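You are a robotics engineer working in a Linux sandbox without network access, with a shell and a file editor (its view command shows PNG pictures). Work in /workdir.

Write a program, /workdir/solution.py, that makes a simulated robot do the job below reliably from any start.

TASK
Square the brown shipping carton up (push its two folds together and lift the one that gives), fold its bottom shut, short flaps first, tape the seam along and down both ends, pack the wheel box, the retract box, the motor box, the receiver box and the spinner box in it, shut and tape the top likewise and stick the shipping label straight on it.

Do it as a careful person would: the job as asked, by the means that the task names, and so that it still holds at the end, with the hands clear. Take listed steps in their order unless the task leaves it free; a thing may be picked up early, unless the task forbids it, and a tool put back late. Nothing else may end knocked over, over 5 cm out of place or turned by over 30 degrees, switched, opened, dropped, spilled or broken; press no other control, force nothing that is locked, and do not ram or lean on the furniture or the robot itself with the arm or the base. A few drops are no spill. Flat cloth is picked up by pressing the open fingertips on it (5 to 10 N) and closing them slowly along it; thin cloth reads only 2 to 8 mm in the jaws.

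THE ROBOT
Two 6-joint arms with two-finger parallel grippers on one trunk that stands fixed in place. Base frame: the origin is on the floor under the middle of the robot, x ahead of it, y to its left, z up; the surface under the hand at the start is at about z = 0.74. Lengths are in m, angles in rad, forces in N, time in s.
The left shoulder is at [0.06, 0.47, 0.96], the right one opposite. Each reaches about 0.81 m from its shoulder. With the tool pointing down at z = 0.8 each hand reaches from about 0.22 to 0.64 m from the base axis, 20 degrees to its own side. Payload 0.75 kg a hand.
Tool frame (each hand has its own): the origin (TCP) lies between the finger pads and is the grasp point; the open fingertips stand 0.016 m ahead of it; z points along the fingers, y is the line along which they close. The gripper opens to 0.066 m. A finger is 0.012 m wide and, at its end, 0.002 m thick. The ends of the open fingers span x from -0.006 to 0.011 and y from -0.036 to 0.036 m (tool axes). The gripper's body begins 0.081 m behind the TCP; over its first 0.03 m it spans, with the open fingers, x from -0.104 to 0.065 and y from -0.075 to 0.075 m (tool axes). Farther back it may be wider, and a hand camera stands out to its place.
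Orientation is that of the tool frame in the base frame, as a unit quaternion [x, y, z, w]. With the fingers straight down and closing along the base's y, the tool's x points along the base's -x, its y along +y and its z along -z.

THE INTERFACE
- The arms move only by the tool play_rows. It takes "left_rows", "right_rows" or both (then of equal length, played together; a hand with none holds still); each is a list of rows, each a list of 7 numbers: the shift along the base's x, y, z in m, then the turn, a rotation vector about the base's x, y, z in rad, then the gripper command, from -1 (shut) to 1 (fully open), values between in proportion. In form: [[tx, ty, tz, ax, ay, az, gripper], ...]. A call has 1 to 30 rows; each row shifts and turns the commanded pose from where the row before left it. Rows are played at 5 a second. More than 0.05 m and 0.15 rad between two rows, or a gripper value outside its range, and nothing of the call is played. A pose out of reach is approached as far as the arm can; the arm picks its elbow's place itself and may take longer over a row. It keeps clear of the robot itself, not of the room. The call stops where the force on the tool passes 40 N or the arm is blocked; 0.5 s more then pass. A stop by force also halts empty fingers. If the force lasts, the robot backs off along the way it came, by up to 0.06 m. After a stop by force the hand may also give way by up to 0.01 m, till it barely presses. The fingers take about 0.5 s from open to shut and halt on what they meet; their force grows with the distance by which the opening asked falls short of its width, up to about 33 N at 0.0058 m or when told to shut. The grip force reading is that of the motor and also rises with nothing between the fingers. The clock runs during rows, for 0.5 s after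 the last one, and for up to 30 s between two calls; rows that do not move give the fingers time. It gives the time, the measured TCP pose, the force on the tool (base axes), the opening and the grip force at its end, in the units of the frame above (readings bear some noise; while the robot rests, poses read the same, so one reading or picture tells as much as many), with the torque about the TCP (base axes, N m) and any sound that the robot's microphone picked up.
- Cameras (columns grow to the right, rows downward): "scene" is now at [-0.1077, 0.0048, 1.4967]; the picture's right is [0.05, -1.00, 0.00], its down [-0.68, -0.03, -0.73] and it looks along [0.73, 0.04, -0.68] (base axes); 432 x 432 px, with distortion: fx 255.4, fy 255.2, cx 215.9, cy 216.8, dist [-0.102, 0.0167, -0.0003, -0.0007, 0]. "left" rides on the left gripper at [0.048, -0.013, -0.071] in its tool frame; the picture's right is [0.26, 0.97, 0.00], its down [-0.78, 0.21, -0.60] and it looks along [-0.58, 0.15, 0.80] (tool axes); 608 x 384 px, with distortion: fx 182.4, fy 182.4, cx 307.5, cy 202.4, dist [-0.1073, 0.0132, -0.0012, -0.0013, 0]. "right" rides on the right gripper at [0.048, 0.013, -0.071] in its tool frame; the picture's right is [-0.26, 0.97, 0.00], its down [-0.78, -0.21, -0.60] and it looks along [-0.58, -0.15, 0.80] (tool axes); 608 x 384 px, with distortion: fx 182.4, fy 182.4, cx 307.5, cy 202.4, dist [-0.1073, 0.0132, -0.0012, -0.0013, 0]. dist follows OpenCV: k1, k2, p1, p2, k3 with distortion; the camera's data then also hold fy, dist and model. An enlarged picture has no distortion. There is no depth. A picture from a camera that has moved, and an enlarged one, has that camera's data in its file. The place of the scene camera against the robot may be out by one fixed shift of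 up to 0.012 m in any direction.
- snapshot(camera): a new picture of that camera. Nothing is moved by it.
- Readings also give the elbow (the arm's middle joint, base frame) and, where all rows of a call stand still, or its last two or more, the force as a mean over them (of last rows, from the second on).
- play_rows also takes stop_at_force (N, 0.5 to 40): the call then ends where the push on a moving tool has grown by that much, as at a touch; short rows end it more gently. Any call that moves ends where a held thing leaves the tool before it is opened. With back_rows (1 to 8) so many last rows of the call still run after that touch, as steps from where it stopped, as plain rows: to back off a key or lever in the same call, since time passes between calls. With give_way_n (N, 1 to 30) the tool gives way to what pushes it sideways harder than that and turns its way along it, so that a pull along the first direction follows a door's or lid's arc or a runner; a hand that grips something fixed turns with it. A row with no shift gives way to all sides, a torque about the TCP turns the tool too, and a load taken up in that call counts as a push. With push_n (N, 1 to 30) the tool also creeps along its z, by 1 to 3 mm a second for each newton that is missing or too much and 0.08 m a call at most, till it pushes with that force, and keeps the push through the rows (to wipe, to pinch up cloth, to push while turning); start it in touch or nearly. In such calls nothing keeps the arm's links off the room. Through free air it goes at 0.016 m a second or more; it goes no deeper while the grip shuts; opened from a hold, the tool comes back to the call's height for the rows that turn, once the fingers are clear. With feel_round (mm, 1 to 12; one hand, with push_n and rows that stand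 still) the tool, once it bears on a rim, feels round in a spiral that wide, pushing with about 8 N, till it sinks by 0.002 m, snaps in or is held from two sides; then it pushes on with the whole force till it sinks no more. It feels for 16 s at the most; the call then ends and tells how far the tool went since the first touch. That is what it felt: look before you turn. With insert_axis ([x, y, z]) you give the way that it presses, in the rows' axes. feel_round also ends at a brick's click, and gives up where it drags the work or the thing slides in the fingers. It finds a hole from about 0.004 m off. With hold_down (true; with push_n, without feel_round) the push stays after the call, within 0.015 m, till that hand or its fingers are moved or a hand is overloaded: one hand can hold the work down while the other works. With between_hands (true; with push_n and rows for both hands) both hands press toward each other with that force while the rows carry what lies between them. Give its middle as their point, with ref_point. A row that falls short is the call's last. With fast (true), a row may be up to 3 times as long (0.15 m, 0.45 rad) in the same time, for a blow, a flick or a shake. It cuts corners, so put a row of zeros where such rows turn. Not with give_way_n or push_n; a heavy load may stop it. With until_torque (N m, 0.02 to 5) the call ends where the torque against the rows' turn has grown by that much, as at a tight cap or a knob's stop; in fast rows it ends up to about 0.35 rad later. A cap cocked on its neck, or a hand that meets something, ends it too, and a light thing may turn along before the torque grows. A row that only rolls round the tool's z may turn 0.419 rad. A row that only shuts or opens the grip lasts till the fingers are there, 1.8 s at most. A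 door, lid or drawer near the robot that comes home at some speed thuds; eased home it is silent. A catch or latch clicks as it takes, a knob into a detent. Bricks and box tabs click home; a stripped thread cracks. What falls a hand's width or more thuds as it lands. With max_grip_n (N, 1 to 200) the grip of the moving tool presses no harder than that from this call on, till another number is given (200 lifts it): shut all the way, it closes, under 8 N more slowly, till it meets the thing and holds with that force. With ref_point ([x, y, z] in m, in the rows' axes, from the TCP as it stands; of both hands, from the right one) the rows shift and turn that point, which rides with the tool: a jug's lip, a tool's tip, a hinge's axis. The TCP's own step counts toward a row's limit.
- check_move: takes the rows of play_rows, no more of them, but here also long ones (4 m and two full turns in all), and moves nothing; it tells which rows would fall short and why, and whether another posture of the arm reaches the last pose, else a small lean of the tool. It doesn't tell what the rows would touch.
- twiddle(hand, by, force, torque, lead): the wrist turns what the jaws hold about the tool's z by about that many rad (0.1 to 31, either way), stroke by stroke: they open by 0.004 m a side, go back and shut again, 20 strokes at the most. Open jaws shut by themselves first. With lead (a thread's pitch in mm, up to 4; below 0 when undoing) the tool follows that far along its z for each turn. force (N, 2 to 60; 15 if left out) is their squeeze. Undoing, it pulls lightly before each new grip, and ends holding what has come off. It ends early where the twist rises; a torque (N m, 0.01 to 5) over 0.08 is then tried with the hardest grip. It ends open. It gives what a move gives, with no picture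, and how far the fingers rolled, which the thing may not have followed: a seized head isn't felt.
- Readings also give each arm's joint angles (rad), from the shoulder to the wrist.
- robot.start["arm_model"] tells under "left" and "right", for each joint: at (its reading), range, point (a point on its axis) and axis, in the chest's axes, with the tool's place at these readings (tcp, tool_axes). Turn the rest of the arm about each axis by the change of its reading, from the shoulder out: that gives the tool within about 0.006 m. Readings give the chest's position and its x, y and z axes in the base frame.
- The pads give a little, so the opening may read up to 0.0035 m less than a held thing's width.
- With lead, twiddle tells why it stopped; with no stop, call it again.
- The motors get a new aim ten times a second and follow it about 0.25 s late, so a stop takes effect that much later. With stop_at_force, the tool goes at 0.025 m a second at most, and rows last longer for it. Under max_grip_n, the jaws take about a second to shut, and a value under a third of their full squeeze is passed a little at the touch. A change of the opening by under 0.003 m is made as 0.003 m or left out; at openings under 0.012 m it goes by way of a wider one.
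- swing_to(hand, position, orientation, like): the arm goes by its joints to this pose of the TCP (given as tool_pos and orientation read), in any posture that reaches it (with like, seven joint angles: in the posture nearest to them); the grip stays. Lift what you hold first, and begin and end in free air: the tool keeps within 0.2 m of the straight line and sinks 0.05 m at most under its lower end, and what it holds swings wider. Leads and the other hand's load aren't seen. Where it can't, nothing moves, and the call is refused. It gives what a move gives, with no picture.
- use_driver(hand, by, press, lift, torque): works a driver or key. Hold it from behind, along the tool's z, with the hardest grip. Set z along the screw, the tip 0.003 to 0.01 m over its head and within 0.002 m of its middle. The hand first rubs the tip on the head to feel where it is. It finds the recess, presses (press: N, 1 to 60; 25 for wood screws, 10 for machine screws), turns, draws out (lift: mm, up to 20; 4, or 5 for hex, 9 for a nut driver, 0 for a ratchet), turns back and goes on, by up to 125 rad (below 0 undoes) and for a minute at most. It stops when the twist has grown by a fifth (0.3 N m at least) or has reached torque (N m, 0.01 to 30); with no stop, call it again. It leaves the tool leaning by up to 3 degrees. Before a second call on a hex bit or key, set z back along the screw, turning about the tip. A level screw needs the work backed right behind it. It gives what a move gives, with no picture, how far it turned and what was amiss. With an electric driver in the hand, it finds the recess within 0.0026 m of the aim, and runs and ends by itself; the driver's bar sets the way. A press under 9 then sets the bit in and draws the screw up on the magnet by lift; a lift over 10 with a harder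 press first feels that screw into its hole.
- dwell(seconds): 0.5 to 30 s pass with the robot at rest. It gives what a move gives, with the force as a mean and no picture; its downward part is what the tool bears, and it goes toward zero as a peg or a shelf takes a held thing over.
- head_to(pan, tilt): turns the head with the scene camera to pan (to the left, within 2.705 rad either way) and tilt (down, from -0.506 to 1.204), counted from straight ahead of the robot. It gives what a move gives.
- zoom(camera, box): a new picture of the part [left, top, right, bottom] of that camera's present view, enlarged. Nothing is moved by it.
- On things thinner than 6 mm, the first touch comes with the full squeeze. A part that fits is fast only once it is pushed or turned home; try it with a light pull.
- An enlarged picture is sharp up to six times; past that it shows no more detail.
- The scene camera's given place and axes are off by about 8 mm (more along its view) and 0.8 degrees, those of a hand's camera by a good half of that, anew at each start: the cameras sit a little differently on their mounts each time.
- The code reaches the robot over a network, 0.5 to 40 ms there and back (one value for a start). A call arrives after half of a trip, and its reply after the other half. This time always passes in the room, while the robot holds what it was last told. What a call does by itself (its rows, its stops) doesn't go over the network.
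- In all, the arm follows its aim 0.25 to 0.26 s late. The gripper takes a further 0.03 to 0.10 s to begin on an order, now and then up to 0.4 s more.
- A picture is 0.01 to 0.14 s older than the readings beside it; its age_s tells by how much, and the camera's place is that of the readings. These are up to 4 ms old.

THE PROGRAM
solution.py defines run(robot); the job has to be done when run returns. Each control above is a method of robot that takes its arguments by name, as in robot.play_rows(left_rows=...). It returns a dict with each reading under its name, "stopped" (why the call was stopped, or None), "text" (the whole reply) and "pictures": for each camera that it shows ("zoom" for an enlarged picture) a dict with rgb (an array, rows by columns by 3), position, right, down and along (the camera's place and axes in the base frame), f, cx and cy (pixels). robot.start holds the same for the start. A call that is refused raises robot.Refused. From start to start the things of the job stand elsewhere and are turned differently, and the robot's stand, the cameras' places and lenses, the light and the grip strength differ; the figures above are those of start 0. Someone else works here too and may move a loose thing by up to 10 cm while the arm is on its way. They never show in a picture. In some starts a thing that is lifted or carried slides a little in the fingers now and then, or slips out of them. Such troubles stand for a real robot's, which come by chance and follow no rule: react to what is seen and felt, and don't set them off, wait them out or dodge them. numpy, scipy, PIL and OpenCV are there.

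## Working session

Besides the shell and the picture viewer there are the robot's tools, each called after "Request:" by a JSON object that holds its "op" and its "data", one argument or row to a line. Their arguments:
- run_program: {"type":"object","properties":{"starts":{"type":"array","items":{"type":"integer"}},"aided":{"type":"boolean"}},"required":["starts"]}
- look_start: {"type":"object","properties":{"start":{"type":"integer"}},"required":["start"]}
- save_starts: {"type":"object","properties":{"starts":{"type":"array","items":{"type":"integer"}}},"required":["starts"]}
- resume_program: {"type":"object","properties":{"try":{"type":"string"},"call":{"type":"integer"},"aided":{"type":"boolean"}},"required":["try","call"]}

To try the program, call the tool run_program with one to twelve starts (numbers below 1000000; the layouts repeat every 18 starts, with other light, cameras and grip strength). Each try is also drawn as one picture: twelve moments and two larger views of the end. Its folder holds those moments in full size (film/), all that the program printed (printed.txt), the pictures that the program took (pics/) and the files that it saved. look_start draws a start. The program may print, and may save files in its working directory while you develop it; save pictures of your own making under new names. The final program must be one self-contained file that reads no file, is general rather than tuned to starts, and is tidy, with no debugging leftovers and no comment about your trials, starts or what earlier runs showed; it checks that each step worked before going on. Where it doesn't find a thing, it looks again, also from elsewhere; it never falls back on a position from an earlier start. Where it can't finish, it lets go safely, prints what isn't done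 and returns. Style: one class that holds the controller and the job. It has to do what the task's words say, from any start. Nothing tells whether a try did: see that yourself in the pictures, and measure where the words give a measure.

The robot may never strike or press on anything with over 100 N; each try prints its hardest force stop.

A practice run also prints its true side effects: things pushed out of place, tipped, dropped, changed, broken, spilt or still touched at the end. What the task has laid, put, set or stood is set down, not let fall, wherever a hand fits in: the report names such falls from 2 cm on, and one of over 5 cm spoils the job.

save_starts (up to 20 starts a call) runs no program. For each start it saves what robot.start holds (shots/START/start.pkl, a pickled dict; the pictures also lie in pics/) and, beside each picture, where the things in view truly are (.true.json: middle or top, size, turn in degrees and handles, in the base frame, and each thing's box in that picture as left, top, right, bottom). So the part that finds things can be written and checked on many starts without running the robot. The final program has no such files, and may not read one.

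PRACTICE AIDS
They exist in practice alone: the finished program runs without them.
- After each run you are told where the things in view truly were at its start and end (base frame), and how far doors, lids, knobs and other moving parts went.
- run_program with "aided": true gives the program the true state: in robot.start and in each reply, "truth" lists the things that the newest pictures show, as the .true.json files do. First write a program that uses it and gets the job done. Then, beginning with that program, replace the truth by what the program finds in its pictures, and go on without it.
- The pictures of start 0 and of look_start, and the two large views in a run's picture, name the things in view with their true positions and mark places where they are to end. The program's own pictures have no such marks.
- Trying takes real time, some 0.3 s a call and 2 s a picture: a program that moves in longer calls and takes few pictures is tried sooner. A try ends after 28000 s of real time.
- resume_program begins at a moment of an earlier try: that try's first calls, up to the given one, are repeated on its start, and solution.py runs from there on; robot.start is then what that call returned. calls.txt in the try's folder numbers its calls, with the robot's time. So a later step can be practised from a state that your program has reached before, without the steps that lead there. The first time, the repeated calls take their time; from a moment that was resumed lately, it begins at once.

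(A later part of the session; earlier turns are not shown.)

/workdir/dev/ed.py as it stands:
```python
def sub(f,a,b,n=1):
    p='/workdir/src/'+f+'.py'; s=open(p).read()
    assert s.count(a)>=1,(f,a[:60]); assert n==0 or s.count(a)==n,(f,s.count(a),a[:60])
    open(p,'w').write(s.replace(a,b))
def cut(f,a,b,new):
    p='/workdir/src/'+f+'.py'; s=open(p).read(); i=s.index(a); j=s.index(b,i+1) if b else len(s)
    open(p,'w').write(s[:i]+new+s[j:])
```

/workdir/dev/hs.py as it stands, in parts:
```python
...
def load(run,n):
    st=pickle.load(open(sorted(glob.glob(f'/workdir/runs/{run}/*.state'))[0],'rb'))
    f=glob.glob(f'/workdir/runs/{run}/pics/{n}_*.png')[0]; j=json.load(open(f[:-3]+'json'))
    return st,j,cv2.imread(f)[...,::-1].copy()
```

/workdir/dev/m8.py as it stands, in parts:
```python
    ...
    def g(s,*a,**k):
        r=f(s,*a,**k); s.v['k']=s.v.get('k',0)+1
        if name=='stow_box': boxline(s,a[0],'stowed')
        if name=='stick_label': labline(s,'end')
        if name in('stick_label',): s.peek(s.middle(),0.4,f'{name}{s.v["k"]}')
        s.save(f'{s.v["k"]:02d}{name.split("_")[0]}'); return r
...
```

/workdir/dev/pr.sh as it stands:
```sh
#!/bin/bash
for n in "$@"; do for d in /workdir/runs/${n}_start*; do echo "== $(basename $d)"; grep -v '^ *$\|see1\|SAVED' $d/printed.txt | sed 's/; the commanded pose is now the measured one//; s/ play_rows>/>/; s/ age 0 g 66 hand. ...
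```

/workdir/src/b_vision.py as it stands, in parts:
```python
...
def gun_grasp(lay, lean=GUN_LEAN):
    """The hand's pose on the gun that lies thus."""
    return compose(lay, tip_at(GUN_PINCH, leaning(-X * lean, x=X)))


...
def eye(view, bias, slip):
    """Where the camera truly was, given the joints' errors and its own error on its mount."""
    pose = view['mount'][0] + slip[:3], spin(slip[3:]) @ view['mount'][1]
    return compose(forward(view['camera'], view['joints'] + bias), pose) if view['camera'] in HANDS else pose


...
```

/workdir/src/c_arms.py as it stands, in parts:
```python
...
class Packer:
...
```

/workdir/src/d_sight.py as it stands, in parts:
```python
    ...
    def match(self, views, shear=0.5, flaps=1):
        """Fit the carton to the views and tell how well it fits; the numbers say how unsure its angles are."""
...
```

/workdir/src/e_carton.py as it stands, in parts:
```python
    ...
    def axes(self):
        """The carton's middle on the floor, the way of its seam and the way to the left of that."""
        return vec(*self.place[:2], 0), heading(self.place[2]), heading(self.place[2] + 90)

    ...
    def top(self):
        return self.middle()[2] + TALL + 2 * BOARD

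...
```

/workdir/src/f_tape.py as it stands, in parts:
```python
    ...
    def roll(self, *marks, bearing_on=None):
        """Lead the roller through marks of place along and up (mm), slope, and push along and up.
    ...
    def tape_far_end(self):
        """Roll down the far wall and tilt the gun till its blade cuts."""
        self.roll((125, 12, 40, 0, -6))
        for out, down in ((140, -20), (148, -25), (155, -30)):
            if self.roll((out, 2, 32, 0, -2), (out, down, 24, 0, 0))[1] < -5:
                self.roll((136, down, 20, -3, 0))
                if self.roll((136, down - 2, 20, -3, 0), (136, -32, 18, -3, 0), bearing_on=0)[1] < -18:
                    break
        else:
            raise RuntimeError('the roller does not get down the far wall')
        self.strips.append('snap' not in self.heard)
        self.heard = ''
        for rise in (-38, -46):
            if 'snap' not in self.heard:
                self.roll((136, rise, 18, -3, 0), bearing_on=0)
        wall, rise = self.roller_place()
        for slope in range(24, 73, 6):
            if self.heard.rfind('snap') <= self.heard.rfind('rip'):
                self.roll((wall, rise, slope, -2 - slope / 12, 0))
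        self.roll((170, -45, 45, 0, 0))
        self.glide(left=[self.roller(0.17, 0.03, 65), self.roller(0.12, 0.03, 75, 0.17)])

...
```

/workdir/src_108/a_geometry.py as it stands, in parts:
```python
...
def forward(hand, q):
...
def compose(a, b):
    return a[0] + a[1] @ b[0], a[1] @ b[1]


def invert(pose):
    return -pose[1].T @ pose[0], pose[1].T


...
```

View /workdir/view/a.png

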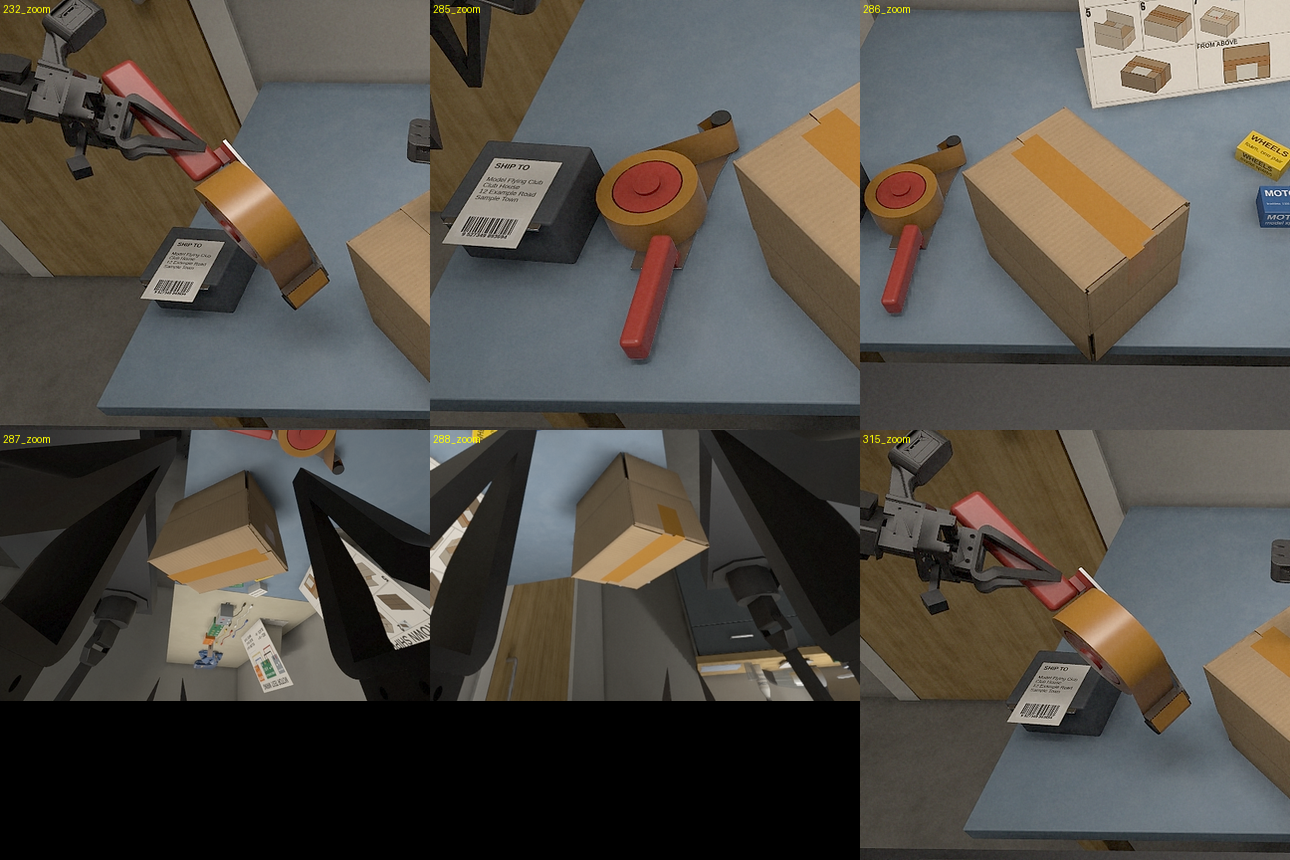

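```bash
cd /workdir && cat > dev/fv.py <<'EOF'
import glob,pickle,sys,os,re
exec(''.join(open(f).read() for f in sorted(glob.glob('/workdir/src/[a-y]_*.py'))))
G=invert(gun_grasp((np.zeros(3),np.eye(3))))
run='/workdir/runs/'+sys.argv[1]; a,b=int(sys.argv[2]),int(sys.argv[3]); st=sys.argv[4]
txt=open(run+'/printed.txt').read().splitlines(); log=pickle.load(open(run+'/log2.pkl','rb'))
heard={int(m[1]):m[2] for l in txt if (m:=re.match(r'\s+<(\d+) play_rows>.*heard: (.*)',l))}
d=pickle.load(open(f'/workdir/runs/{st}.state','rb')); s=Packer.__new__(Packer); s.__dict__.update(d); c,D,W=s.axes()
for n,aim,goal,r in log:
    if a<=n<=b:
        P=forward('left',np.delete(r['left_joint angles'],2)+d['bias']['left']); g=compose(P,G); p=g[0]-c; h=-g[1][:,0]; phi=np.degrees(np.arctan2(h[2],h@D))
        e=g[0]-compose(forward('left',goal['left']),G)[0]; F=np.array(r['left_contact_force'])
        print(n,f"{p@D*1e3:.0f},{(p[2]-s.top())*1e3:.0f} w{p@W*1e3:.0f} /{phi:.0f} e {e@D*1e3:.0f},{e[2]*1e3:.0f} F {F@D:.0f},{F[2]:.0f} gap {r['left_finger_gap']*1e3:.1f} G{r['left_grip_force']:.0f}",heard.get(n,''))
EOF
python dev/fv.py 117_start78 212 231 117_start78/10hold; echo; python dev/fv.py 117_start73 222 231 117_start73/10hold; grep -a "true" runs/117_start73/printed.txt | grep -a "\[18[0-9]\]" | cut -c1-140
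```

```text
212 -96,27 w21 /103 e 29,-4 F -2,-8 gap 21.9 G23 
213 -98,35 w27 /103 e 6,-3 F -10,2 gap 21.9 G23 
214 -105,32 w27 /102 e -1,-3 F -11,5 gap 21.9 G23 
215 -103,36 w28 /102 e 2,1 F -12,5 gap 21.9 G23 
216 -106,17 w33 /101 e -2,-3 F -10,6 gap 21.9 G23 rip
217 -106,16 w33 /101 e -1,-3 F -9,5 gap 21.8 G23 
218 -106,17 w33 /101 e -1,-3 F -6,1 gap 21.8 G23 
219 -106,17 w33 /101 e -2,-3 F -5,2 gap 21.8 G23 
220 -106,16 w34 /101 e -1,-4 F -6,1 gap 21.8 G23 
221 -106,16 w34 /101 e -1,-4 F -5,1 gap 21.8 G22 
222 -106,16 w34 /101 e -2,-4 F -5,-0 gap 21.8 G23 
223 -83,14 w25 /101 e 4,-2 F -8,9 gap 21.9 G23 rip
224 -42,14 w27 /90 e 3,0 F -4,11 gap 21.9 G23 rip
225 30,15 w30 /74 e -3,1 F -1,8 gap 21.8 G23 rip, rip
226 105,3 w30 /49 e 3,-9 F -6,-2 gap 22.6 G24 rip, rip
227 136,4 w31 /40 e 3,-14 F -10,-6 gap 22.3 G23 
228 149,-4 w30 /32 e 1,-10 F -11,-7 gap 21.8 G23 
229 146,-19 w30 /23 e -3,-3 F -5,-4 gap 21.8 G23 
230 141,-20 w32 /19 e -5,-2 F -8,-4 gap 21.9 G23 snap, rip
231 139,-25 w31 /18 e -2,-6 F 19,-6 gap 22.3 G23 

222 -101,15 w15 /102 e -2,-6 F -5,-0 gap 21.7 G34 
223 -101,15 w15 /102 e -2,-6 F -4,-1 gap 21.7 G33 
224 -101,15 w16 /103 e -2,-6 F -5,-1 gap 21.7 G33 
225 -101,15 w16 /103 e -2,-6 F -4,-1 gap 21.7 G33 
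226 -101,16 w16 /102 e -2,-5 F -4,-2 gap 21.7 G33 
227 -78,14 w11 /102 e 3,-2 F -7,7 gap 21.7 G33 rip
228 -34,13 w12 /92 e 5,0 F -3,9 gap 21.7 G33 rip
229 33,12 w11 /75 e -5,2 F -2,5 gap 21.7 G33 rip, rip
230 106,4 w14 /50 e 1,-5 F -6,0 gap 22.0 G33 rip, rip
231 145,-5 w14 /42 e 9,-19 F -9,-6 gap 21.6 G33 rip
   [187] f32 see1 q0.72 361,69,41,88 u 90,90,92,90: kbf=90 fbf=89 lbf=92 lw=92 rbf=90 true 356,68,876 yaw 42
```

```bash
cd /workdir && cat dev/at.sh dev/res.sh; grep -n "def gunline" -A6 dev/*.py | head -12; cat src/y_job.py
```

```text
#!/bin/bash
# usage: at.sh "RUN:call:code" ...  resume at any logged call (state = latest saved before it; aim, goal from the log)
cd /workdir; python3 - "$@" <<'P'
import sys,pickle
T={}
for a in sys.argv[1:]:
    run,n,x=a.split(':',2); n=int(n)
    st=[l.split()[1] for l in open(f'/workdir/runs/{run}/printed.txt') if l.startswith('SAVED ') and int(l.split()[2])<=n][-1]
    T[int(run.split('start')[1].split('_')[0])]=(run,st,n,x); print(run,st,n)
open('/workdir/dev/m8.py','w').write(open('/workdir/dev/p1.py').read()+open('/workdir/dev/full.py').read()+f'''
def main(robot,S):
    T={T!r}
    run,st,n,x=list(T.values())[0] if DRY else T[int(os.getcwd().split('start')[-1].split('_')[0])]
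    s=Dev(robot,run+'/'+st,n); S.append(s)
    _,s.aim,s.goal,r=[e for e in pickle.load(open(f'/workdir/runs/{{run}}/log2.pkl','rb')) if e[0]<=n][-1]
    if DRY: robot.r.update(r); robot.aim=dict(s.aim); s.now=dict(robot.r)
    s.jaws={{h:-1 if r[h+'_grip_force']>5 or r[h+'_finger_gap']<0.003 else r[h+'_finger_gap']/0.033-1 for h in HANDS}}
    exec(x,dict(globals(),s=s))
''')
P
cat src/[a-y]_*.py dev/dv.py dev/g.py dev/m8.py > solution.py; python3 dev/dry.py | grep -v 'left q'
#!/bin/bash
# usage: res.sh "RUN/state:first:last[:extra code]" ...   one entry per start; prints the resume call numbers
cd /workdir; python3 - "$@" <<'P'
import sys,re
T={}
for a in sys.argv[1:]:
    st,f,l,*x=a.split(':',3); run,name=st.split('/')
    n=int([l_.split()[2] for l_ in open(f'/workdir/runs/{run}/printed.txt') if l_.startswith('SAVED '+name+' ')][0])
    T[int(run.split('start')[1].split('_')[0])]=(st,n,int(f),int(l),x[0] if x else ''); print(run,n)
open('/workdir/dev/m8.py','w').write(open('/workdir/dev/p1.py').read()+open('/workdir/dev/full.py').read()+f'''
def main(robot,S):
    T={T!r}
    st,n,f,l,x=list(T.values())[0] if DRY else T[int(os.getcwd().split('start')[-1].split('_')[0])]
    s=Dev(robot,st,n); S.append(s); exec(x,globals(),{{'s':s}}); job(s,f,l)
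''')
P
bash dev/mk.sh dev/m8.py ${1%%:*} | grep -v 'left q'
dev/g.py:10:def gunline(s,tag='',snap=False):
dev/g.py-11-    G=truegun(s,snap); c,d,W=s.axes(); p=G[0]-c; h=-G[1][:,0]; e=G[0]-compose(s.pose('left'),s.gun)[0]
dev/g.py-12-    print(f"[{s.n}] {tag} | s {p@d*1e3:.0f} w {p@W*1e3:.0f} z {(p[2]-s.top())*1e3:.0f} phi {np.degrees(np.arctan2(h[2],h@d)):.0f} tau {-np.degrees(np.arcsin(G[1][2,2])):.1f} yaw {np.degrees(np.arcsin(G[1][:,2]@d)):.1f} err {I([e@d,e@W,e[2]],1e3)} g {s.gap('left')*1e3:.0f}")
dev/g.py-13-if DRY:
dev/g.py-14-    Dev.find_gun=Dev.fit_gun=lambda s,*c:(vec(0.595,0.28,0.769),np.eye(3)); _g=Dev.gap; Dev.gap=lambda s,h:0.022 if s.jaws[h]<-0.9 else _g(s,h)
dev/g.py-15-def runno(): return 0 if DRY else int(os.getcwd().split('/')[-1][:3])
dev/g.py-16-if DRY: FRICTION=FRICTION*0

    # The job

    def bring_to_tape_place(self):
        move, within = (self.carry, 0.015) if self.upper[2] < 30 and not self.packed else (self.slide_by_corners, 0.02)
        self.insist(lambda: move(TAPE_PLACE), lambda: self.near(*TAPE_PLACE, within), 'the carton is not where it is taped')

    def let_go(self):
        """Put back what the hands hold and take them out of the way."""
        if free := [h for h in HANDS if not self.laden(h)]:
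            self.grip(**{h: min(1, self.gap(h) / 0.033 - 0.4) for h in free})
        self.rise(1.06, *HANDS)
        if self.box:
            self.return_box()
        self.park('right')
        if self.gun:
            self.rise(1.15, 'left')
        if self.gun_home:
            self.return_gun()
        self.park('left')

    def recover(self):
        """Clear the hands away and find out how the carton stands."""
        self.let_go()
        self.tell_apart(*FLAP_STATES if self.stance != 'lying' else ())

    def attempt(self, step, *arguments):
        """Do a step, afresh if it goes wrong; tells whether it is done."""
        for again in range(4):
            try:
                if again:
                    self.recover()
                step(*arguments)
                return True
            except (RuntimeError, self.robot.Refused) as trouble:
                print(f'Trouble: {trouble}.')
        return False

    def plan(self):
        return {'calibrating': [[self.calibrate]],
                'squaring the carton up': [[self.square_up]],
                'folding the bottom': [[self.start_short_flaps], [self.fold_short_flaps], [self.bring_to_tape_place], [self.crease_long_flaps]],
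                'taping the bottom': [[self.seal]],
                'turning the carton over': [[self.turn_over], [self.bring_to_tape_place], [self.flare_long_flaps]],
                **{f'packing the {name} box': [[self.pack_box, name]] for name in BOXES},
                'folding the top': [[self.fold_top]],
                'taping the top': [[self.seal]],
                'sticking the label on': [[self.stick_label]]}

    def work(self):
        plan = self.plan()
        for i, steps in enumerate(plan.values()):
            if not all(self.attempt(*step) for step in steps):
                print(f'Not done: {", ".join(list(plan)[i:])}.')
                try:
                    self.label = None
                    self.let_go()
                except (RuntimeError, self.robot.Refused) as trouble:
                    print(f'The hands are not clear: {trouble}.')
                return
        print('The carton is packed, taped and labelled.')
```

```bash
cd /workdir && cat dev/dv.py | cut -c1-220 | head -90
```

```text
import os, pickle, traceback, time
from PIL import Image
np.set_printoptions(precision=3, suppress=True, linewidth=200)
DRY='dry' in os.getcwd()
def variant(): return int(os.getcwd().split('start')[-1].split('_')[0].split('/')[0])//18
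def I(v,k=1): return ','.join(f'{x*k:.0f}' for x in v)
def _drawn(view,drawing):
    o=(np.clip(view['rgb'],0,1)*255).astype(np.uint8).copy()
    for s in drawing: cv2.polylines(o,[cv2.convexHull((np.clip(s,-1e4,1e4)*16).astype(np.int32))],True,(0,255,0),1,cv2.LINE_AA,4)
    return o
_fit=fit; _K=[0]; LASTQ=[1]
def fit(draw,x,guess,spread,views,likes,reaches):
    if DRY: return guess.copy(),1.0
    x,q=_fit(draw,x,guess,spread,views,likes,reaches); _K[0]+=1; LASTQ[0]=q
    ims=[_drawn(v,d) for v,d in list(zip(views,draw(x)))[:3]]
    Image.fromarray(np.hstack([cv2.resize(m,(m.shape[1]*384//m.shape[0],384)) for m in ims])).save(f'fit{_K[0]:03d}.jpg',quality=90)
    return x,q
if DRY: overlay=lambda draw,guess,spread,likes:(guess.copy(),1)
class Dev(Packer):
    def __init__(s,robot,state=None,n=0):
        s.n=n; s.log=[]; s.v={}; s.last=robot.start; s.T={}; s.verbose=False; s.tracing=''
        Packer.__init__(s,robot)
        if state:
            if '_start' not in state: state=state.replace('/','_start%s/'%('5' if DRY else os.getcwd().split('start')[-1].split('_')[0]))
            d=pickle.load(open('/workdir/runs/'+state+'.state','rb')); now=s.now; s.__dict__.update(d); s.now=s.now if DRY else now
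    def call(s,name,**k):
        r=Packer.call(s,name,**k); s.heard+='rip snap' if DRY else ''; s.n+=1; s.last=r
        if r.get('truth'): s.T.update({t['name'].replace('brown shipping carton ',''):dict(t,n=s.n) for t in r['truth']})
        if name=='play_rows': s.log.append((s.n,dict(s.aim),dict(s.goal),{k:v for k,v in r.items() if k not in('pictures','text','truth')}))
        ex=[l for l in r['text'].split('\n') if not l.startswith(('stops so far','clock','left_','right_','chest','head pan','left joints allow','right joints allow','picture','zoom','camera')) and 'times; it has' not in
        if ex and name not in('zoom','snapshot'): print(f'  <{s.n} {name}>',' / '.join(ex).replace('out of reach, approached as far as the arm can','OOR')[:200])
        if s.tracing and name=='play_rows':
            s.show('',[h for h in HANDS if h+'_rows' in k])
            if s.tracing!='-': s.flaps(only=s.tracing,snap=True)
        return r
    def save(s,name):
        d={k:v for k,v in s.__dict__.items() if k not in('robot','log','last','tracing','verbose') and not callable(v)}; d['now']={k:v for k,v in s.now.items() if k!='pictures'}
        pickle.dump(d,open(name+'.state','wb')); print('SAVED',name,s.n,'t',round(s.now['clock']))
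    def show(s,tag='',hands=HANDS):
        o=f'[{s.n}] {tag}'
        for h in hands:
            m=s.miss(h); o+=f' | {h[0]} p {I(s.pose(h)[0],1e3)} e {I(m[:3],1e3)} r {I(np.degrees(m[3:]))}'+(f' T {I(s.trim[h],1e3)}' if abs(s.trim[h]).max()>0.03 else '')+f' g {s.gap(h)*1e3:.0f}'
        print(o)
    def peek(s,P,size,name,cam='scene'):
        v=s.look(cam,P,size)
        if not DRY: Image.fromarray((np.clip(v['rgb'],0,1)*255).astype(np.uint8)).save(name+'.png'); pickle.dump(dict(v,hsv=None,truth=s.last.get('truth')),open(name+'.pkl','wb'))
        return v
    def true_carton(s):
        ok=lambda k:k in s.T and s.T[k]['n']>=s.n-2
        for a,b in(('front wall','back wall'),('left wall','right wall')):
            if ok(a) and ok(b): return f" true {I((vec(*s.T[a]['centre'])+s.T[b]['centre'])/2,1e3)} yaw {s.T.get('inside',{}).get('yaw',0)+180:.0f}"
        return f" in {I(s.T['inside']['top'],1e3)} yaw {s.T['inside']['yaw']+180:.0f}" if ok('inside') else ''
    def flaps(s,tag='',snap=False,only='flap'):
        if snap: s.look('scene')
        o='   '+str(tag)+':'
        for k,t in sorted(s.T.items()):
            if 'now' in t and (only in k or k=='left wall') and (abs(t['now'])>2 or k=='front bottom flap') and t['n']>=s.n-3: o+=' '+''.join(w[0] if w!='back' else 'k' for w in k.split())+f"={t['now']:.0f}"
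        print(o+s.true_carton())
    def survey(s,cameras=CAMERAS,**k):
        try: return Packer.survey(s,cameras,**k)
        finally: s.flaps(f'[{s.n}] f{_K[0]} see{len(cameras)} q{LASTQ[0]:.2f} {I(s.place*vec(1e3,1e3,1,1))} u {I(s.upper)}')
    def balance(s,v): return v if DRY else Packer.balance(s,v)
    def adjust(s,v):
        q=Packer.adjust(s,v); print('calib',round(q,2),I(s.place*vec(1e3,1e3,1,1)),'|',' | '.join(I(s.bias[h],1e3) for h in HANDS),'|',I(s.slip['scene'],1e3),s.true_carton()); return q
    def roll(s,*marks,**k):
        for m in marks:
            r=Packer.roll(s,m,**k)
            if s.verbose: gunline(s,I(m),True)
        return r
    def thing(s,name,tag=''):
        t=s.T.get(name); print('   ',tag,name,{k:v for k,v in t.items() if k in('centre','top','yaw','tilt')} if t else None); return t
def run(robot):
    S=[]
    try: main(robot,S)
    except Exception: print(('DRY ' if DRY else '')+traceback.format_exc()[-(900 if DRY else 500):])
    if S and not DRY: pickle.dump(S[0].log,open('log2.pkl','wb'))
    print(' '*3000)
```

```bash
cd /workdir && cat > /tmp/e.py <<'EOF'
exec(open('dev/ed.py').read())
sub('f_tape','''        """Roll down the far wall and tilt the gun till its blade cuts."""
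        self.roll((125, 12, 40, 0, -6))
''','''        """Roll on till the roller sinks over the far edge, then down the wall, and tilt the gun till its blade cuts."""
        level = self.roll((110, 10, 42, 1, -6), bearing_on=1)[1]
        for out in range(122, 141, 6):
            if self.roll((out, level, 37, 1, -5))[1] < level - 7:
                break
''')
EOF
python /tmp/e.py
T="s.take_gun(); s.feel_gun(); s.tape_near_end(); s.tape_along(); s.verbose=True; gunline(s,'start',True); s.tape_far_end(); s.verbose=False; s.rise(s.top()+0.06,'right'); s.park('right'); s.return_gun(); s.survey(flaps=15); print(s.strips,s.taped())"
bash dev/at.sh "117_start78:187:$T" "117_start72:188:$T" "117_start80:188:$T" "117_start74:45:s.tracing='wall'; s.pop_open(0.0091)" "117_start79:77:s.tracing='wall'; s.stand_up()"
```

```text
117_start78 10hold 187
117_start72 10hold 188
117_start80 10hold 188
117_start74 02slide 45
117_start79 03pop 77
dry ok 76
```

Request:
{"op": "resume_program", "data": {
  "try": "117_start78",
  "call": 187,
  "aided": true
}}

```text
start 78: the program ran to its end; ended at 331 s after 94 calls; force stops 0; side effects: none; picture: runs/118_start78/film.png
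truly, at the start (base frame, m): wheel box middle [0.589, -0.242, 0.755], turned -129.0 degrees; brown shipping carton inside top [0.369, 0.106, 0.828], turned -84.0 degrees; retract box middle [0.623, -0.387, 0.756], turned 65.0 degrees; motor box middle [0.459, -0.238, 0.76], turned -91.0 degrees; receiver box middle [0.512, -0.357, 0.752], turned 18.0 degrees; spinner box middle [0.34, -0.327, 0.761], turned 68.0 degrees; shipping label middle [0.43, 0.476, 0.815], turned -94.0 degrees; brown shipping carton left wall middle [0.41, 0.146, 0.749], turned to 2.0 degrees (shut 90.0, open 0.0); brown shipping carton left bottom flap middle [0.32, 0.137, 0.749], turned to 0.0 degrees (shut 90.0, open 0.0); brown shipping carton front bottom flap middle [0.32, 0.101, 0.742], turned to 0.0 degrees (shut 90.0, open 0.0); brown shipping carton left top flap middle [0.499, 0.155, 0.749], turned to 0.0 degrees (shut 90.0, open 0.0); red tape gun middle [0.433, 0.332, 0.769], turned 0.0 degrees; brown shipping carton front top flap middle [0.507, 0.121, 0.742], turned to 0.0 degrees (shut 90.0, open 0.0); brown shipping carton back bottom flap middle [0.338, -0.068, 0.752], turned to 0.0 degrees (shut 90.0, open 0.0); brown shipping carton back wall middle [0.431, -0.058, 0.752], turned to 178.0 degrees (shut 90.0, open 0.0); brown shipping carton back top flap middle [0.524, -0.048, 0.752], turned to 0.0 degrees (shut 90.0, open 0.0)
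truly, at the end (base frame, m): brown shipping carton middle [0.304, 0.121, 0.876], turned -136.0 degrees; wheel box middle [0.589, -0.242, 0.755], turned -128.0 degrees; brown shipping carton inside top [0.365, 0.059, 0.921], turned -136.0 degrees; retract box middle [0.623, -0.387, 0.756], turned 65.0 degrees; motor box middle [0.473, -0.254, 0.76], turned -90.0 degrees; receiver box middle [0.512, -0.357, 0.752], turned 18.0 degrees; spinner box middle [0.34, -0.327, 0.761], turned 68.0 degrees; shipping label middle [0.43, 0.476, 0.815], turned -94.0 degrees; brown shipping carton left bottom flap middle [0.425, 0.115, 0.922], turned to 91.0 degrees (shut 90.0, open 0.0); brown shipping carton front bottom flap middle [0.334, 0.09, 0.927], turned to 90.1 degrees (shut 90.0, open 0.0); brown shipping carton left wall middle [0.455, 0.146, 0.876], turned to 92.1 degrees (shut 90.0, open 0.0); red tape gun middle [0.435, 0.333, 0.769], turned 1.0 degrees; label feeder middle [0.456, 0.475, 0.777], turned -94.0 degrees; brown shipping carton back bottom flap middle [0.4, 0.032, 0.927], turned to 90.3 degrees (shut 90.0, open 0.0); brown shipping carton front top flap middle [0.305, 0.121, 0.783], turned to 1.6 degrees (shut 90.0, open 0.0); brown shipping carton left top flap middle [0.455, 0.147, 0.787], turned to -0.8 degrees (shut 90.0, open 0.0)
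truly, parts that move: brown shipping carton left wall turns from 90 (shut) to 0 (open) degrees: 2 at the start, 2 to 102.9 on the way, 92.1 at the end; brown shipping carton left bottom flap turns from 90 (shut) to 0 (open) degrees: 0 at the start, -0.7 to 171.3 on the way, 91 at the end; brown shipping carton front bottom flap turns from 90 (shut) to 0 (open) degrees: 0 at the start, -3.4 to 90.3 on the way, 90.1 at the end; brown shipping carton left top flap turns from 90 (shut) to 0 (open) degrees: 0 at the start, -0.9 to 0 on the way, -0.8 at the end; brown shipping carton front top flap turns from 90 (shut) to 0 (open) degrees: 0 at the start, -0.2 to 2.3 on the way, 1.6 at the end; brown shipping carton back bottom flap turns from 90 (shut) to 0 (open) degrees: 0 at the start, -14.9 to 90.3 on the way, 90.3 at the end; brown shipping carton back wall turns from 90 (shut) to 0 (open) degrees: 178 at the start, 77.1 to 178 on the way, 87.9 at the end; brown shipping carton back top flap turns from 90 (shut) to 0 (open) degrees: 0 at the start, -2.9 to 2.6 on the way, -0.9 at the end
```

Request:
{"op": "resume_program", "data": {
  "try": "117_start74",
  "call": 45,
  "aided": true
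}}

```text
start 74: the program ran to its end; ended at 81 s after 56 calls; force stops 0; side effects: none; picture: runs/119_start74/film.png
truly, at the start (base frame, m): wheel box middle [0.671, -0.089, 0.755], turned -4.0 degrees; brown shipping carton inside top [0.445, 0.059, 0.828], turned -97.0 degrees; retract box middle [0.334, -0.293, 0.756], turned 108.0 degrees; motor box middle [0.41, -0.412, 0.76], turned -150.0 degrees; receiver box middle [0.575, -0.354, 0.752], turned -37.0 degrees; spinner box middle [0.447, -0.291, 0.761], turned -167.0 degrees; shipping label middle [0.592, 0.473, 0.815], turned -93.0 degrees; brown shipping carton left bottom flap middle [0.404, 0.099, 0.749], turned to 0.0 degrees (shut 90.0, open 0.0); brown shipping carton front bottom flap middle [0.396, 0.065, 0.742], turned to 0.0 degrees (shut 90.0, open 0.0); brown shipping carton left wall middle [0.493, 0.089, 0.749], turned to 2.0 degrees (shut 90.0, open 0.0); brown shipping carton back bottom flap middle [0.376, -0.104, 0.752], turned to 0.0 degrees (shut 90.0, open 0.0); brown shipping carton back wall middle [0.469, -0.115, 0.752], turned to 178.0 degrees (shut 90.0, open 0.0); brown shipping carton back top flap middle [0.562, -0.126, 0.752], turned to 0.0 degrees (shut 90.0, open 0.0); brown shipping carton left top flap middle [0.582, 0.078, 0.749], turned to 0.0 degrees (shut 90.0, open 0.0); brown shipping carton front top flap middle [0.582, 0.043, 0.742], turned to 0.0 degrees (shut 90.0, open 0.0); red tape gun middle [0.482, 0.319, 0.769], turned 2.0 degrees
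truly, at the end (base frame, m): wheel box middle [0.671, -0.089, 0.755], turned -4.0 degrees; brown shipping carton inside top [0.414, -0.005, 0.828], turned -91.0 degrees; retract box middle [0.334, -0.293, 0.756], turned 108.0 degrees; motor box middle [0.41, -0.412, 0.76], turned -150.0 degrees; receiver box middle [0.575, -0.354, 0.752], turned -37.0 degrees; spinner box middle [0.447, -0.291, 0.761], turned -167.0 degrees; shipping label middle [0.592, 0.473, 0.815], turned -93.0 degrees; brown shipping carton back bottom flap middle [0.362, -0.157, 0.821], turned to 0.0 degrees (shut 90.0, open 0.0); brown shipping carton right bottom flap middle [0.365, -0.201, 0.78], turned to 0.0 degrees (shut 90.0, open 0.0); brown shipping carton back wall middle [0.455, -0.158, 0.821], turned to 153.7 degrees (shut 90.0, open 0.0); red tape gun middle [0.482, 0.319, 0.769], turned 2.0 degrees; brown shipping carton right wall middle [0.455, -0.203, 0.78], turned to 26.3 degrees (shut 90.0, open 0.0); brown shipping carton back top flap middle [0.549, -0.16, 0.821], turned to 0.0 degrees (shut 90.0, open 0.0); brown shipping carton right top flap middle [0.545, -0.205, 0.78], turned to -0.0 degrees (shut 90.0, open 0.0); label feeder middle [0.618, 0.471, 0.777], turned -93.0 degrees; brown shipping carton left bottom flap middle [0.369, 0.04, 0.783], turned to 0.0 degrees (shut 90.0, open 0.0)
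truly, parts that move: brown shipping carton left bottom flap turns from 90 (shut) to 0 (open) degrees: 0 at the start, 0 to 0 on the way, 0 at the end; brown shipping carton front bottom flap turns from 90 (shut) to 0 (open) degrees: 0 at the start, 0 to 0.1 on the way, 0.1 at the end; brown shipping carton left wall turns from 90 (shut) to 0 (open) degrees: 2 at the start, 2 to 92.8 on the way, 26.3 at the end; brown shipping carton back bottom flap turns from 90 (shut) to 0 (open) degrees: 0 at the start, 0 to 0 on the way, 0 at the end; brown shipping carton back wall turns from 90 (shut) to 0 (open) degrees: 178 at the start, 87.2 to 178 on the way, 153.7 at the end; brown shipping carton back top flap turns from 90 (shut) to 0 (open) degrees: 0 at the start, 0 to 0 on the way, 0 at the end; brown shipping carton left top flap turns from 90 (shut) to 0 (open) degrees: 0 at the start, 0 to 0 on the way, 0 at the end; brown shipping carton front top flap turns from 90 (shut) to 0 (open) degrees: 0 at the start, 0 to 0.1 on the way, 0.1 at the end
```

Request:
{"op": "resume_program", "data": {
  "try": "117_start79",
  "call": 77,
  "aided": true
}}

```text
start 79: the program ran to its end; ended at 111 s after 31 calls; force stops 0; side effects: none; picture: runs/120_start79/film.png
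truly, at the start (base frame, m): wheel box middle [0.61, -0.226, 0.755], turned 37.0 degrees; brown shipping carton inside top [0.412, 0.118, 0.828], turned -99.0 degrees; retract box middle [0.491, -0.27, 0.756], turned -21.0 degrees; motor box middle [0.35, -0.372, 0.76], turned -75.0 degrees; receiver box middle [0.386, -0.247, 0.752], turned -58.0 degrees; spinner box middle [0.459, -0.361, 0.761], turned -88.0 degrees; shipping label middle [0.536, 0.469, 0.815], turned -88.0 degrees; brown shipping carton back bottom flap middle [0.337, -0.043, 0.752], turned to 0.0 degrees (shut 90.0, open 0.0); brown shipping carton back wall middle [0.43, -0.057, 0.752], turned to 178.0 degrees (shut 90.0, open 0.0); brown shipping carton back top flap middle [0.523, -0.071, 0.752], turned to 0.0 degrees (shut 90.0, open 0.0); brown shipping carton left bottom flap middle [0.372, 0.159, 0.749], turned to 0.0 degrees (shut 90.0, open 0.0); brown shipping carton front bottom flap middle [0.363, 0.125, 0.742], turned to 0.0 degrees (shut 90.0, open 0.0); brown shipping carton left wall middle [0.461, 0.146, 0.749], turned to 2.0 degrees (shut 90.0, open 0.0); red tape gun middle [0.425, 0.32, 0.769], turned 0.0 degrees; brown shipping carton front top flap middle [0.548, 0.097, 0.742], turned to 0.0 degrees (shut 90.0, open 0.0); brown shipping carton left top flap middle [0.55, 0.132, 0.749], turned to 0.0 degrees (shut 90.0, open 0.0)
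truly, at the end (base frame, m): brown shipping carton middle [0.362, 0.105, 0.876], turned -92.0 degrees; wheel box middle [0.61, -0.226, 0.755], turned 37.0 degrees; brown shipping carton inside top [0.449, 0.103, 0.921], turned -92.0 degrees; retract box middle [0.493, -0.271, 0.756], turned -21.0 degrees; motor box middle [0.35, -0.372, 0.76], turned -75.0 degrees; receiver box middle [0.386, -0.247, 0.752], turned -58.0 degrees; spinner box middle [0.459, -0.361, 0.761], turned -88.0 degrees; shipping label middle [0.536, 0.469, 0.815], turned -88.0 degrees; brown shipping carton left bottom flap middle [0.397, 0.145, 0.966], turned to 0.0 degrees (shut 90.0, open 0.0); brown shipping carton front bottom flap middle [0.362, 0.105, 0.97], turned to 0.1 degrees (shut 90.0, open 0.0); brown shipping carton right bottom flap middle [0.386, -0.096, 0.966], turned to 0.0 degrees (shut 90.0, open 0.0); brown shipping carton left wall middle [0.397, 0.145, 0.876], turned to 20.6 degrees (shut 90.0, open 0.0); red tape gun middle [0.425, 0.32, 0.769], turned 0.0 degrees; brown shipping carton right wall middle [0.386, -0.096, 0.876], turned to 20.6 degrees (shut 90.0, open 0.0); brown shipping carton back bottom flap middle [0.426, -0.056, 0.97], turned to -6.0 degrees (shut 90.0, open 0.0); brown shipping carton left top flap middle [0.398, 0.146, 0.787], turned to -1.4 degrees (shut 90.0, open 0.0)
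truly, parts that move: brown shipping carton back bottom flap turns from 90 (shut) to 0 (open) degrees: 0 at the start, -19.5 to 0 on the way, -6 at the end; brown shipping carton back wall turns from 90 (shut) to 0 (open) degrees: 178 at the start, 84.5 to 178 on the way, 159.5 at the end; brown shipping carton back top flap turns from 90 (shut) to 0 (open) degrees: 0 at the start, -2.9 to 0 on the way, -0.5 at the end; brown shipping carton left bottom flap turns from 90 (shut) to 0 (open) degrees: 0 at the start, 0 to 0 on the way, 0 at the end; brown shipping carton front bottom flap turns from 90 (shut) to 0 (open) degrees: 0 at the start, 0 to 0.1 on the way, 0.1 at the end; brown shipping carton left wall turns from 90 (shut) to 0 (open) degrees: 2 at the start, 2 to 95.5 on the way, 20.6 at the end; brown shipping carton front top flap turns from 90 (shut) to 0 (open) degrees: 0 at the start, 0 to 1.6 on the way, 1.6 at the end; brown shipping carton left top flap turns from 90 (shut) to 0 (open) degrees: 0 at the start, -1.4 to 0 on the way, -1.4 at the end
```

```bash
cd /workdir; bash dev/pr.sh 118 | cut -c1-170 | tail -42; bash dev/pr.sh 119 | cut -c1-190 | tail -22;  bash dev/pr.sh 120 | cut -c1-190 | tail -24
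```

```text
== 118_start78
rrrrrrrr[228] start | s 82 w -1 z 10 phi 45 tau -1.0 yaw -0.4 err -14,-1,15 g 23
[230] 110,10,42,1,-6 | s 94 w -2 z 11 phi 35 tau -0.9 yaw -0.6 err -12,1,17 g 23
r[232] 122,-6,37,1,-5 | s 110 w -3 z 10 phi 31 tau -1.0 yaw -0.8 err -10,0,17 g 23
[234] 128,-6,37,1,-5 | s 116 w -4 z 11 phi 31 tau 0.0 yaw -0.1 err -10,-0,18 g 23
[236] 134,-6,37,1,-5 | s 133 w -3 z 0 phi 34 tau -0.0 yaw -0.3 err -7,-0,12 g 22
[238] 140,-6,37,1,-5 | s 156 w -2 z -26 phi 41 tau -1.0 yaw -1.0 err 5,-3,1 g 22
[240] 140,2,32,0,-2 | s 148 w -3 z -10 phi 35 tau -1.0 yaw -0.9 err 7,-3,-2 g 22
[242] 140,-20,24,0,0 | s 143 w -3 z -26 phi 26 tau -2.0 yaw -1.3 err 6,-2,-3 g 22
[244] 136,-20,20,-3,0 | s 134 w -1 z -28 phi 22 tau -1.9 yaw -0.7 err 7,-3,-5 g 22
r[246] 136,-22,20,-3,0 | s 134 w -3 z -41 phi 23 tau -3.0 yaw -2.5 err 10,-6,-11 g 22
[248] 136,-32,18,-3,0 | s 134 w -7 z -51 phi 24 tau -2.0 yaw -3.1 err 13,-7,-17 g 23
[250] 136,-38,18,-3,0 | s 134 w -6 z -57 phi 24 tau -2.0 yaw -3.1 err 13,-7,-18 g 23
[252] 136,-46,18,-3,0 | s 135 w -7 z -65 phi 25 tau -2.0 yaw -3.4 err 14,-7,-19 g 23
[254] 121,-46,24,-4,0 | s 134 w -4 z -70 phi 30 tau -2.1 yaw -2.7 err 14,-6,-17 g 23
[256] 121,-46,30,-4,0 | s 133 w -3 z -67 phi 36 tau -0.9 yaw -1.6 err 16,-6,-15 g 23
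[258] 121,-46,36,-5,0 | s 135 w -1 z -68 phi 43 tau 0.0 yaw 0.7 err 21,-4,-16 g 24
  <259> heard: snap
[260] 121,-46,42,-6,0 | s 138 w -2 z -67 phi 49 tau 1.0 yaw 1.8 err 26,-5,-14 g 24
[262] 170,-45,45,0,0 | s 190 w -4 z -61 phi 52 tau 1.0 yaw 0.8 err 24,-5,-12 g 24
   [277] f8 see3 q0.93 371,65,44,91 u 90,98,97,84 in 365,59,921 yaw 44
   tape far ############..... ok [True]
   tape near #############.... ok [True]
[True] True
    in 399,103,828 yaw 89
[79]  | l p 429,227,758 e -1,-3,1 r 0,-0,-1 g 0 | r p 421,-165,853 e 2,8,8 r 1,-1,1 g 0
    in 399,103,829 yaw 89
[81]  | l p 429,227,758 e -1,-3,1 r -0,-0,-1 g 0 | r p 421,-138,885 e 1,10,8 r 1,-1,0 g 0
    in 399,101,829 yaw 89
[83]  | l p 429,227,758 e -1,-4,-1 r -0,-0,-1 g 0 | r p 420,-109,907 e -0,9,5 r 1,-1,0 g 0
    in 398,100,829 yaw 89
[85]  | l p 439,117,756 e -3,-3,-3 r 0,-1,-1 g 0 | r p 432,-217,907 e -1,11,6 r 0,-1,1 g 0
    in 410,-9,828 yaw 89
[87]  | l p 435,114,756 e -7,-9,-2 r 0,-0,-2 g 0 | r p 431,-171,925 e -3,11,4 r 0,-0,1 g 0
    true 452,-29,828 yaw 90
[89]  | l p 437,120,755 e -6,-5,-1 r 0,1,-0 g 0 | r p 435,-133,928 e -0,5,1 r -0,-0,0 g 0
    true 456,-10,829 yaw 89
[91]  | l p 440,118,756 e -2,-2,-1 r 0,-0,-0 g 0 | r p 433,-277,852 e 2,4,2 r 0,-0,0 g 0
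    in 413,-7,828 yaw 89
[93]  | l p 444,146,757 e 1,1,-4 r 0,-0,0 g 0 | r p 433,-305,855 e 3,1,2 r 0,0,-0 g 13
    in 414,-5,828 yaw 89
[95]  | l p 439,145,945 e -3,0,-5 r -0,1,-0 g 0 | r p 430,-306,949 e -1,0,-1 r 0,0,-0 g 13
    in 414,-5,828 yaw 89
[97]  | l p 330,379,1065 e 0,-1,5 r -0,2,-0 g 66 | r p 330,-381,1062 e 0,-1,2 r 1,2,0 g 66
    in 414,-5,828 yaw 89
   [101] f2 see3 q0.95 458,-84,88,26 u 0,0,0,-0: in 414,-5,828 yaw 89
    true 471,-96,783 yaw 96
[81]  | r p 332,-138,849 e -1,-2,1 r -1,2,1 g 66
    in 419,-26,828 yaw 96
[83]  | r p 335,-137,850 e 3,-0,2 r 0,0,0 T 9,18,0,-7,53,22 g 66
    in 419,-26,828 yaw 96
[85]  | r p 332,-136,848 e -0,0,-0 r -0,-0,-0 T 20,23,4,-2,63,22 g 66
    in 419,-26,828 yaw 96
[87]  | r p 352,-133,828 e -4,2,-1 r -0,-0,1 T 20,23,4,-2,63,22 g 66
    in 419,-26,828 yaw 96
[89]  | r p 356,-131,862 e -1,3,0 r -1,-1,1 T 20,23,4,-2,63,22 g 4
    in 428,-7,872 yaw 95
[91]  | r p 340,-11,994 e -13,-7,-20 r -5,5,0 T 20,23,4,-2,63,22 g 3
    true 365,21,868 yaw 89
[93]  | r p 411,-6,1004 e -14,-2,-18 r -4,5,1 T 20,23,4,-2,63,22 g 2
    true 399,26,876 yaw 90
[95]  | r p 411,-6,1004 e -14,-1,4 r -2,4,1 T 20,23,4,-2,63,22 g 2
    true 398,26,876 yaw 90
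[97]  | r p 412,-6,1004 e -14,-2,5 r -2,3,1 T 20,23,4,-2,63,22 g 42
    true 390,26,876 yaw 91
[99]  | r p 414,-24,1034 e -16,1,-10 r -4,5,1 T 20,23,4,-2,63,22 g 42
    true 391,24,877 yaw 88
[101]  | r p 332,-379,1063 e 2,1,3 r 0,1,-0 g 66
    true 392,24,876 yaw 88
   [108] f4 see3 q0.95 394,24,88,20 u -7,-1,0,-0 true 392,24,876 yaw 88
```

```bash
cd /workdir && python - <<'EOF'
import pickle,glob
for run,a,b in (('117_start74',63,72),('119_start74',81,97)):
    print(run,[ (n,round(r['right_finger_gap']*1e3,1),round(r['right_grip_force'],1),r['right_wrist_torque']) for n,aim,goal,r in pickle.load(open(f'runs/{run}/log2.pkl','rb')) if a<=n<=b][-5:])
EOF
sed -n '66,76p' runs/117_start74/calls.txt; ls runs/117_start74/film; grep -n "\-0.6" -r src_* dev/*.py 2>/dev/null | head -5; ls -d src_*
```

```text
117_start74 [(68, 0.0, 16.3, [0.09, 0.0, 0.05]), (69, 0.0, 16.7, [0.03, 0.03, 0.09]), (70, 12.9, 0.0, [0.02, -0.19, -0.13]), (71, 12.9, 0.0, [-0.03, -0.18, -0.09]), (72, 66.1, 0.0, [0.09, -0.14, -0.02])]
119_start74 [(89, 0.0, 15.8, [0.05, -0.04, -0.08]), (91, 0.0, 15.5, [-0.09, 0.04, 0.06]), (93, 12.9, 0.1, [0.04, -0.1, -0.09]), (95, 12.9, 0.0, [0.04, -0.17, -0.11]), (97, 66.1, 0.1, [0.1, -0.13, -0.02])]
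66 66.6 s play_rows
67 68.1 s play_rows
68 69.7 s play_rows
69 74.0 s play_rows
70 75.2 s play_rows
71 76.7 s play_rows
72 80.0 s play_rows
73 80.0 s zoom
74 80.1 s zoom
75 80.1 s zoom
76 86.5 s play_rows
00_0s.png
01_17s.png
02_33s.png
03_44s.png
04_54s.png
05_74s.png
06_86s.png
07_102s.png
08_116s.png
09_131s.png
10_142s.png
11_160s.png
src_091/h_label.py:79:        self.grip(left=-0.6)
src_100/e_carton.py:101:            self.jaws['right'] = -0.6
src_100/d_sight.py:84:        grid = np.stack(np.meshgrid(np.arange(0.15, 0.85, step), np.arange(-0.68, 0.68, step), z), -1)[:, :, 0]
src_100/h_label.py:81:        self.grip(left=-0.6)
src_104/e_carton.py:101:            self.jaws['right'] = -0.6
src_091
src_100
src_104
src_108
```

```bash
cd /workdir && grep -a "^   :" runs/120_start79/printed.txt | cut -c1-80; sed -i 's/level - 7:/level - 4:/' src/f_tape.py
bash dev/at.sh "117_start74:70:P=s.pose('right')[0]; s.peek(P,0.15,'a'); s.peek(P,0.1,'b','right'); s.flaps(only='wall'); s.rise(0.89,'right'); s.peek(P,0.25,'c');s.peek(s.pose('right')[0],0.1,'d','right'); s.flaps(only='wall'); s.rise(0.95,'right'); s.peek(P,0.25,'e'); s.flaps(only='wall',snap=True)" "117_start79:85:s.flaps(only='wall',snap=True); s.peek(vec(0.38,0,0.87),0.4,'a'); s.peek(vec(0.38,0,0.87),0.4,'b','left')"
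```

```text
   : kw=152 lw=28 rw=28 true 471,-96,783 yaw 96
   : kw=152 lw=28 rw=28 in 419,-26,828 yaw 96
   : kw=152 lw=28 in 419,-26,828 yaw 96
   : kw=152 lw=28 in 419,-26,828 yaw 96
   : kw=152 lw=28 in 419,-26,828 yaw 96
   : kw=173 lw=7 in 428,-7,872 yaw 95
   : kw=178 true 365,21,868 yaw 89
   : kw=178 true 399,26,876 yaw 90
   : kw=178 true 398,26,876 yaw 90
   : kw=160 lw=20 rw=20 true 390,26,876 yaw 91
   : kw=160 lw=20 rw=20 true 391,24,877 yaw 88
   : kw=160 lw=21 rw=21 true 392,24,876 yaw 88
117_start74 02slide 70
117_start79 03pop 85
dry ok 8
```

Request:
{"op": "resume_program", "data": {
  "try": "117_start74",
  "call": 70,
  "aided": true
}}

```text
start 74: the program ran to its end; ended at 77 s after 8 calls; force stops 0; side effects: spares carton right is still touched; spares carton back is still touched; picture: runs/121_start74/film.png
truly, at the start (base frame, m): wheel box middle [0.671, -0.089, 0.755], turned -4.0 degrees; brown shipping carton inside top [0.445, 0.059, 0.828], turned -97.0 degrees; retract box middle [0.334, -0.293, 0.756], turned 108.0 degrees; motor box middle [0.41, -0.412, 0.76], turned -150.0 degrees; receiver box middle [0.575, -0.354, 0.752], turned -37.0 degrees; spinner box middle [0.447, -0.291, 0.761], turned -167.0 degrees; shipping label middle [0.592, 0.473, 0.815], turned -93.0 degrees; brown shipping carton left bottom flap middle [0.404, 0.099, 0.749], turned to 0.0 degrees (shut 90.0, open 0.0); brown shipping carton front bottom flap middle [0.396, 0.065, 0.742], turned to 0.0 degrees (shut 90.0, open 0.0); brown shipping carton left wall middle [0.493, 0.089, 0.749], turned to 2.0 degrees (shut 90.0, open 0.0); brown shipping carton back bottom flap middle [0.376, -0.104, 0.752], turned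 to 0.0 degrees (shut 90.0, open 0.0); brown shipping carton back wall middle [0.469, -0.115, 0.752], turned to 178.0 degrees (shut 90.0, open 0.0); brown shipping carton back top flap middle [0.562, -0.126, 0.752], turned to 0.0 degrees (shut 90.0, open 0.0); brown shipping carton left top flap middle [0.582, 0.078, 0.749], turned to 0.0 degrees (shut 90.0, open 0.0); brown shipping carton front top flap middle [0.582, 0.043, 0.742], turned to 0.0 degrees (shut 90.0, open 0.0); red tape gun middle [0.482, 0.319, 0.769], turned 2.0 degrees
truly, at the end (base frame, m): brown shipping carton middle [0.452, -0.078, 0.769], turned -92.0 degrees; wheel box middle [0.671, -0.089, 0.755], turned -4.0 degrees; brown shipping carton inside top [0.41, -0.058, 0.855], turned -92.0 degrees; retract box middle [0.334, -0.293, 0.756], turned 108.0 degrees; motor box middle [0.41, -0.412, 0.76], turned -150.0 degrees; receiver box middle [0.575, -0.354, 0.752], turned -37.0 degrees; spinner box middle [0.447, -0.291, 0.761], turned -167.0 degrees; shipping label middle [0.592, 0.473, 0.815], turned -93.0 degrees; brown shipping carton right wall middle [0.449, -0.245, 0.866], turned to 42.6 degrees (shut 90.0, open 0.0); brown shipping carton right bottom flap middle [0.359, -0.242, 0.867], turned to 0.0 degrees (shut 90.0, open 0.0); brown shipping carton back wall middle [0.452, -0.174, 0.912], turned to 137.4 degrees (shut 90.0, open 0.0); brown shipping carton right top flap middle [0.539, -0.248, 0.864], turned to -0.0 degrees (shut 90.0, open 0.0); brown shipping carton back bottom flap middle [0.358, -0.171, 0.914], turned to 0.0 degrees (shut 90.0, open 0.0); brown shipping carton left wall middle [0.455, -0.008, 0.816], turned to 42.6 degrees (shut 90.0, open 0.0); brown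 shipping carton back top flap middle [0.546, -0.177, 0.91], turned to 0.0 degrees (shut 90.0, open 0.0); brown shipping carton left bottom flap middle [0.365, -0.005, 0.818], turned to 0.0 degrees (shut 90.0, open 0.0)
truly, parts that move: brown shipping carton left bottom flap turns from 90 (shut) to 0 (open) degrees: 0 at the start, 0 to 0 on the way, 0 at the end; brown shipping carton front bottom flap turns from 90 (shut) to 0 (open) degrees: 0 at the start, 0 to 0.1 on the way, 0.1 at the end; brown shipping carton left wall turns from 90 (shut) to 0 (open) degrees: 2 at the start, 2 to 92 on the way, 42.6 at the end; brown shipping carton back bottom flap turns from 90 (shut) to 0 (open) degrees: 0 at the start, 0 to 0 on the way, 0 at the end; brown shipping carton back wall turns from 90 (shut) to 0 (open) degrees: 178 at the start, 88 to 178 on the way, 137.4 at the end; brown shipping carton back top flap turns from 90 (shut) to 0 (open) degrees: 0 at the start, 0 to 0 on the way, 0 at the end; brown shipping carton left top flap turns from 90 (shut) to 0 (open) degrees: 0 at the start, 0 to 0 on the way, 0 at the end; brown shipping carton front top flap turns from 90 (shut) to 0 (open) degrees: 0 at the start, 0 to 0.7 on the way, 0.7 at the end
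```

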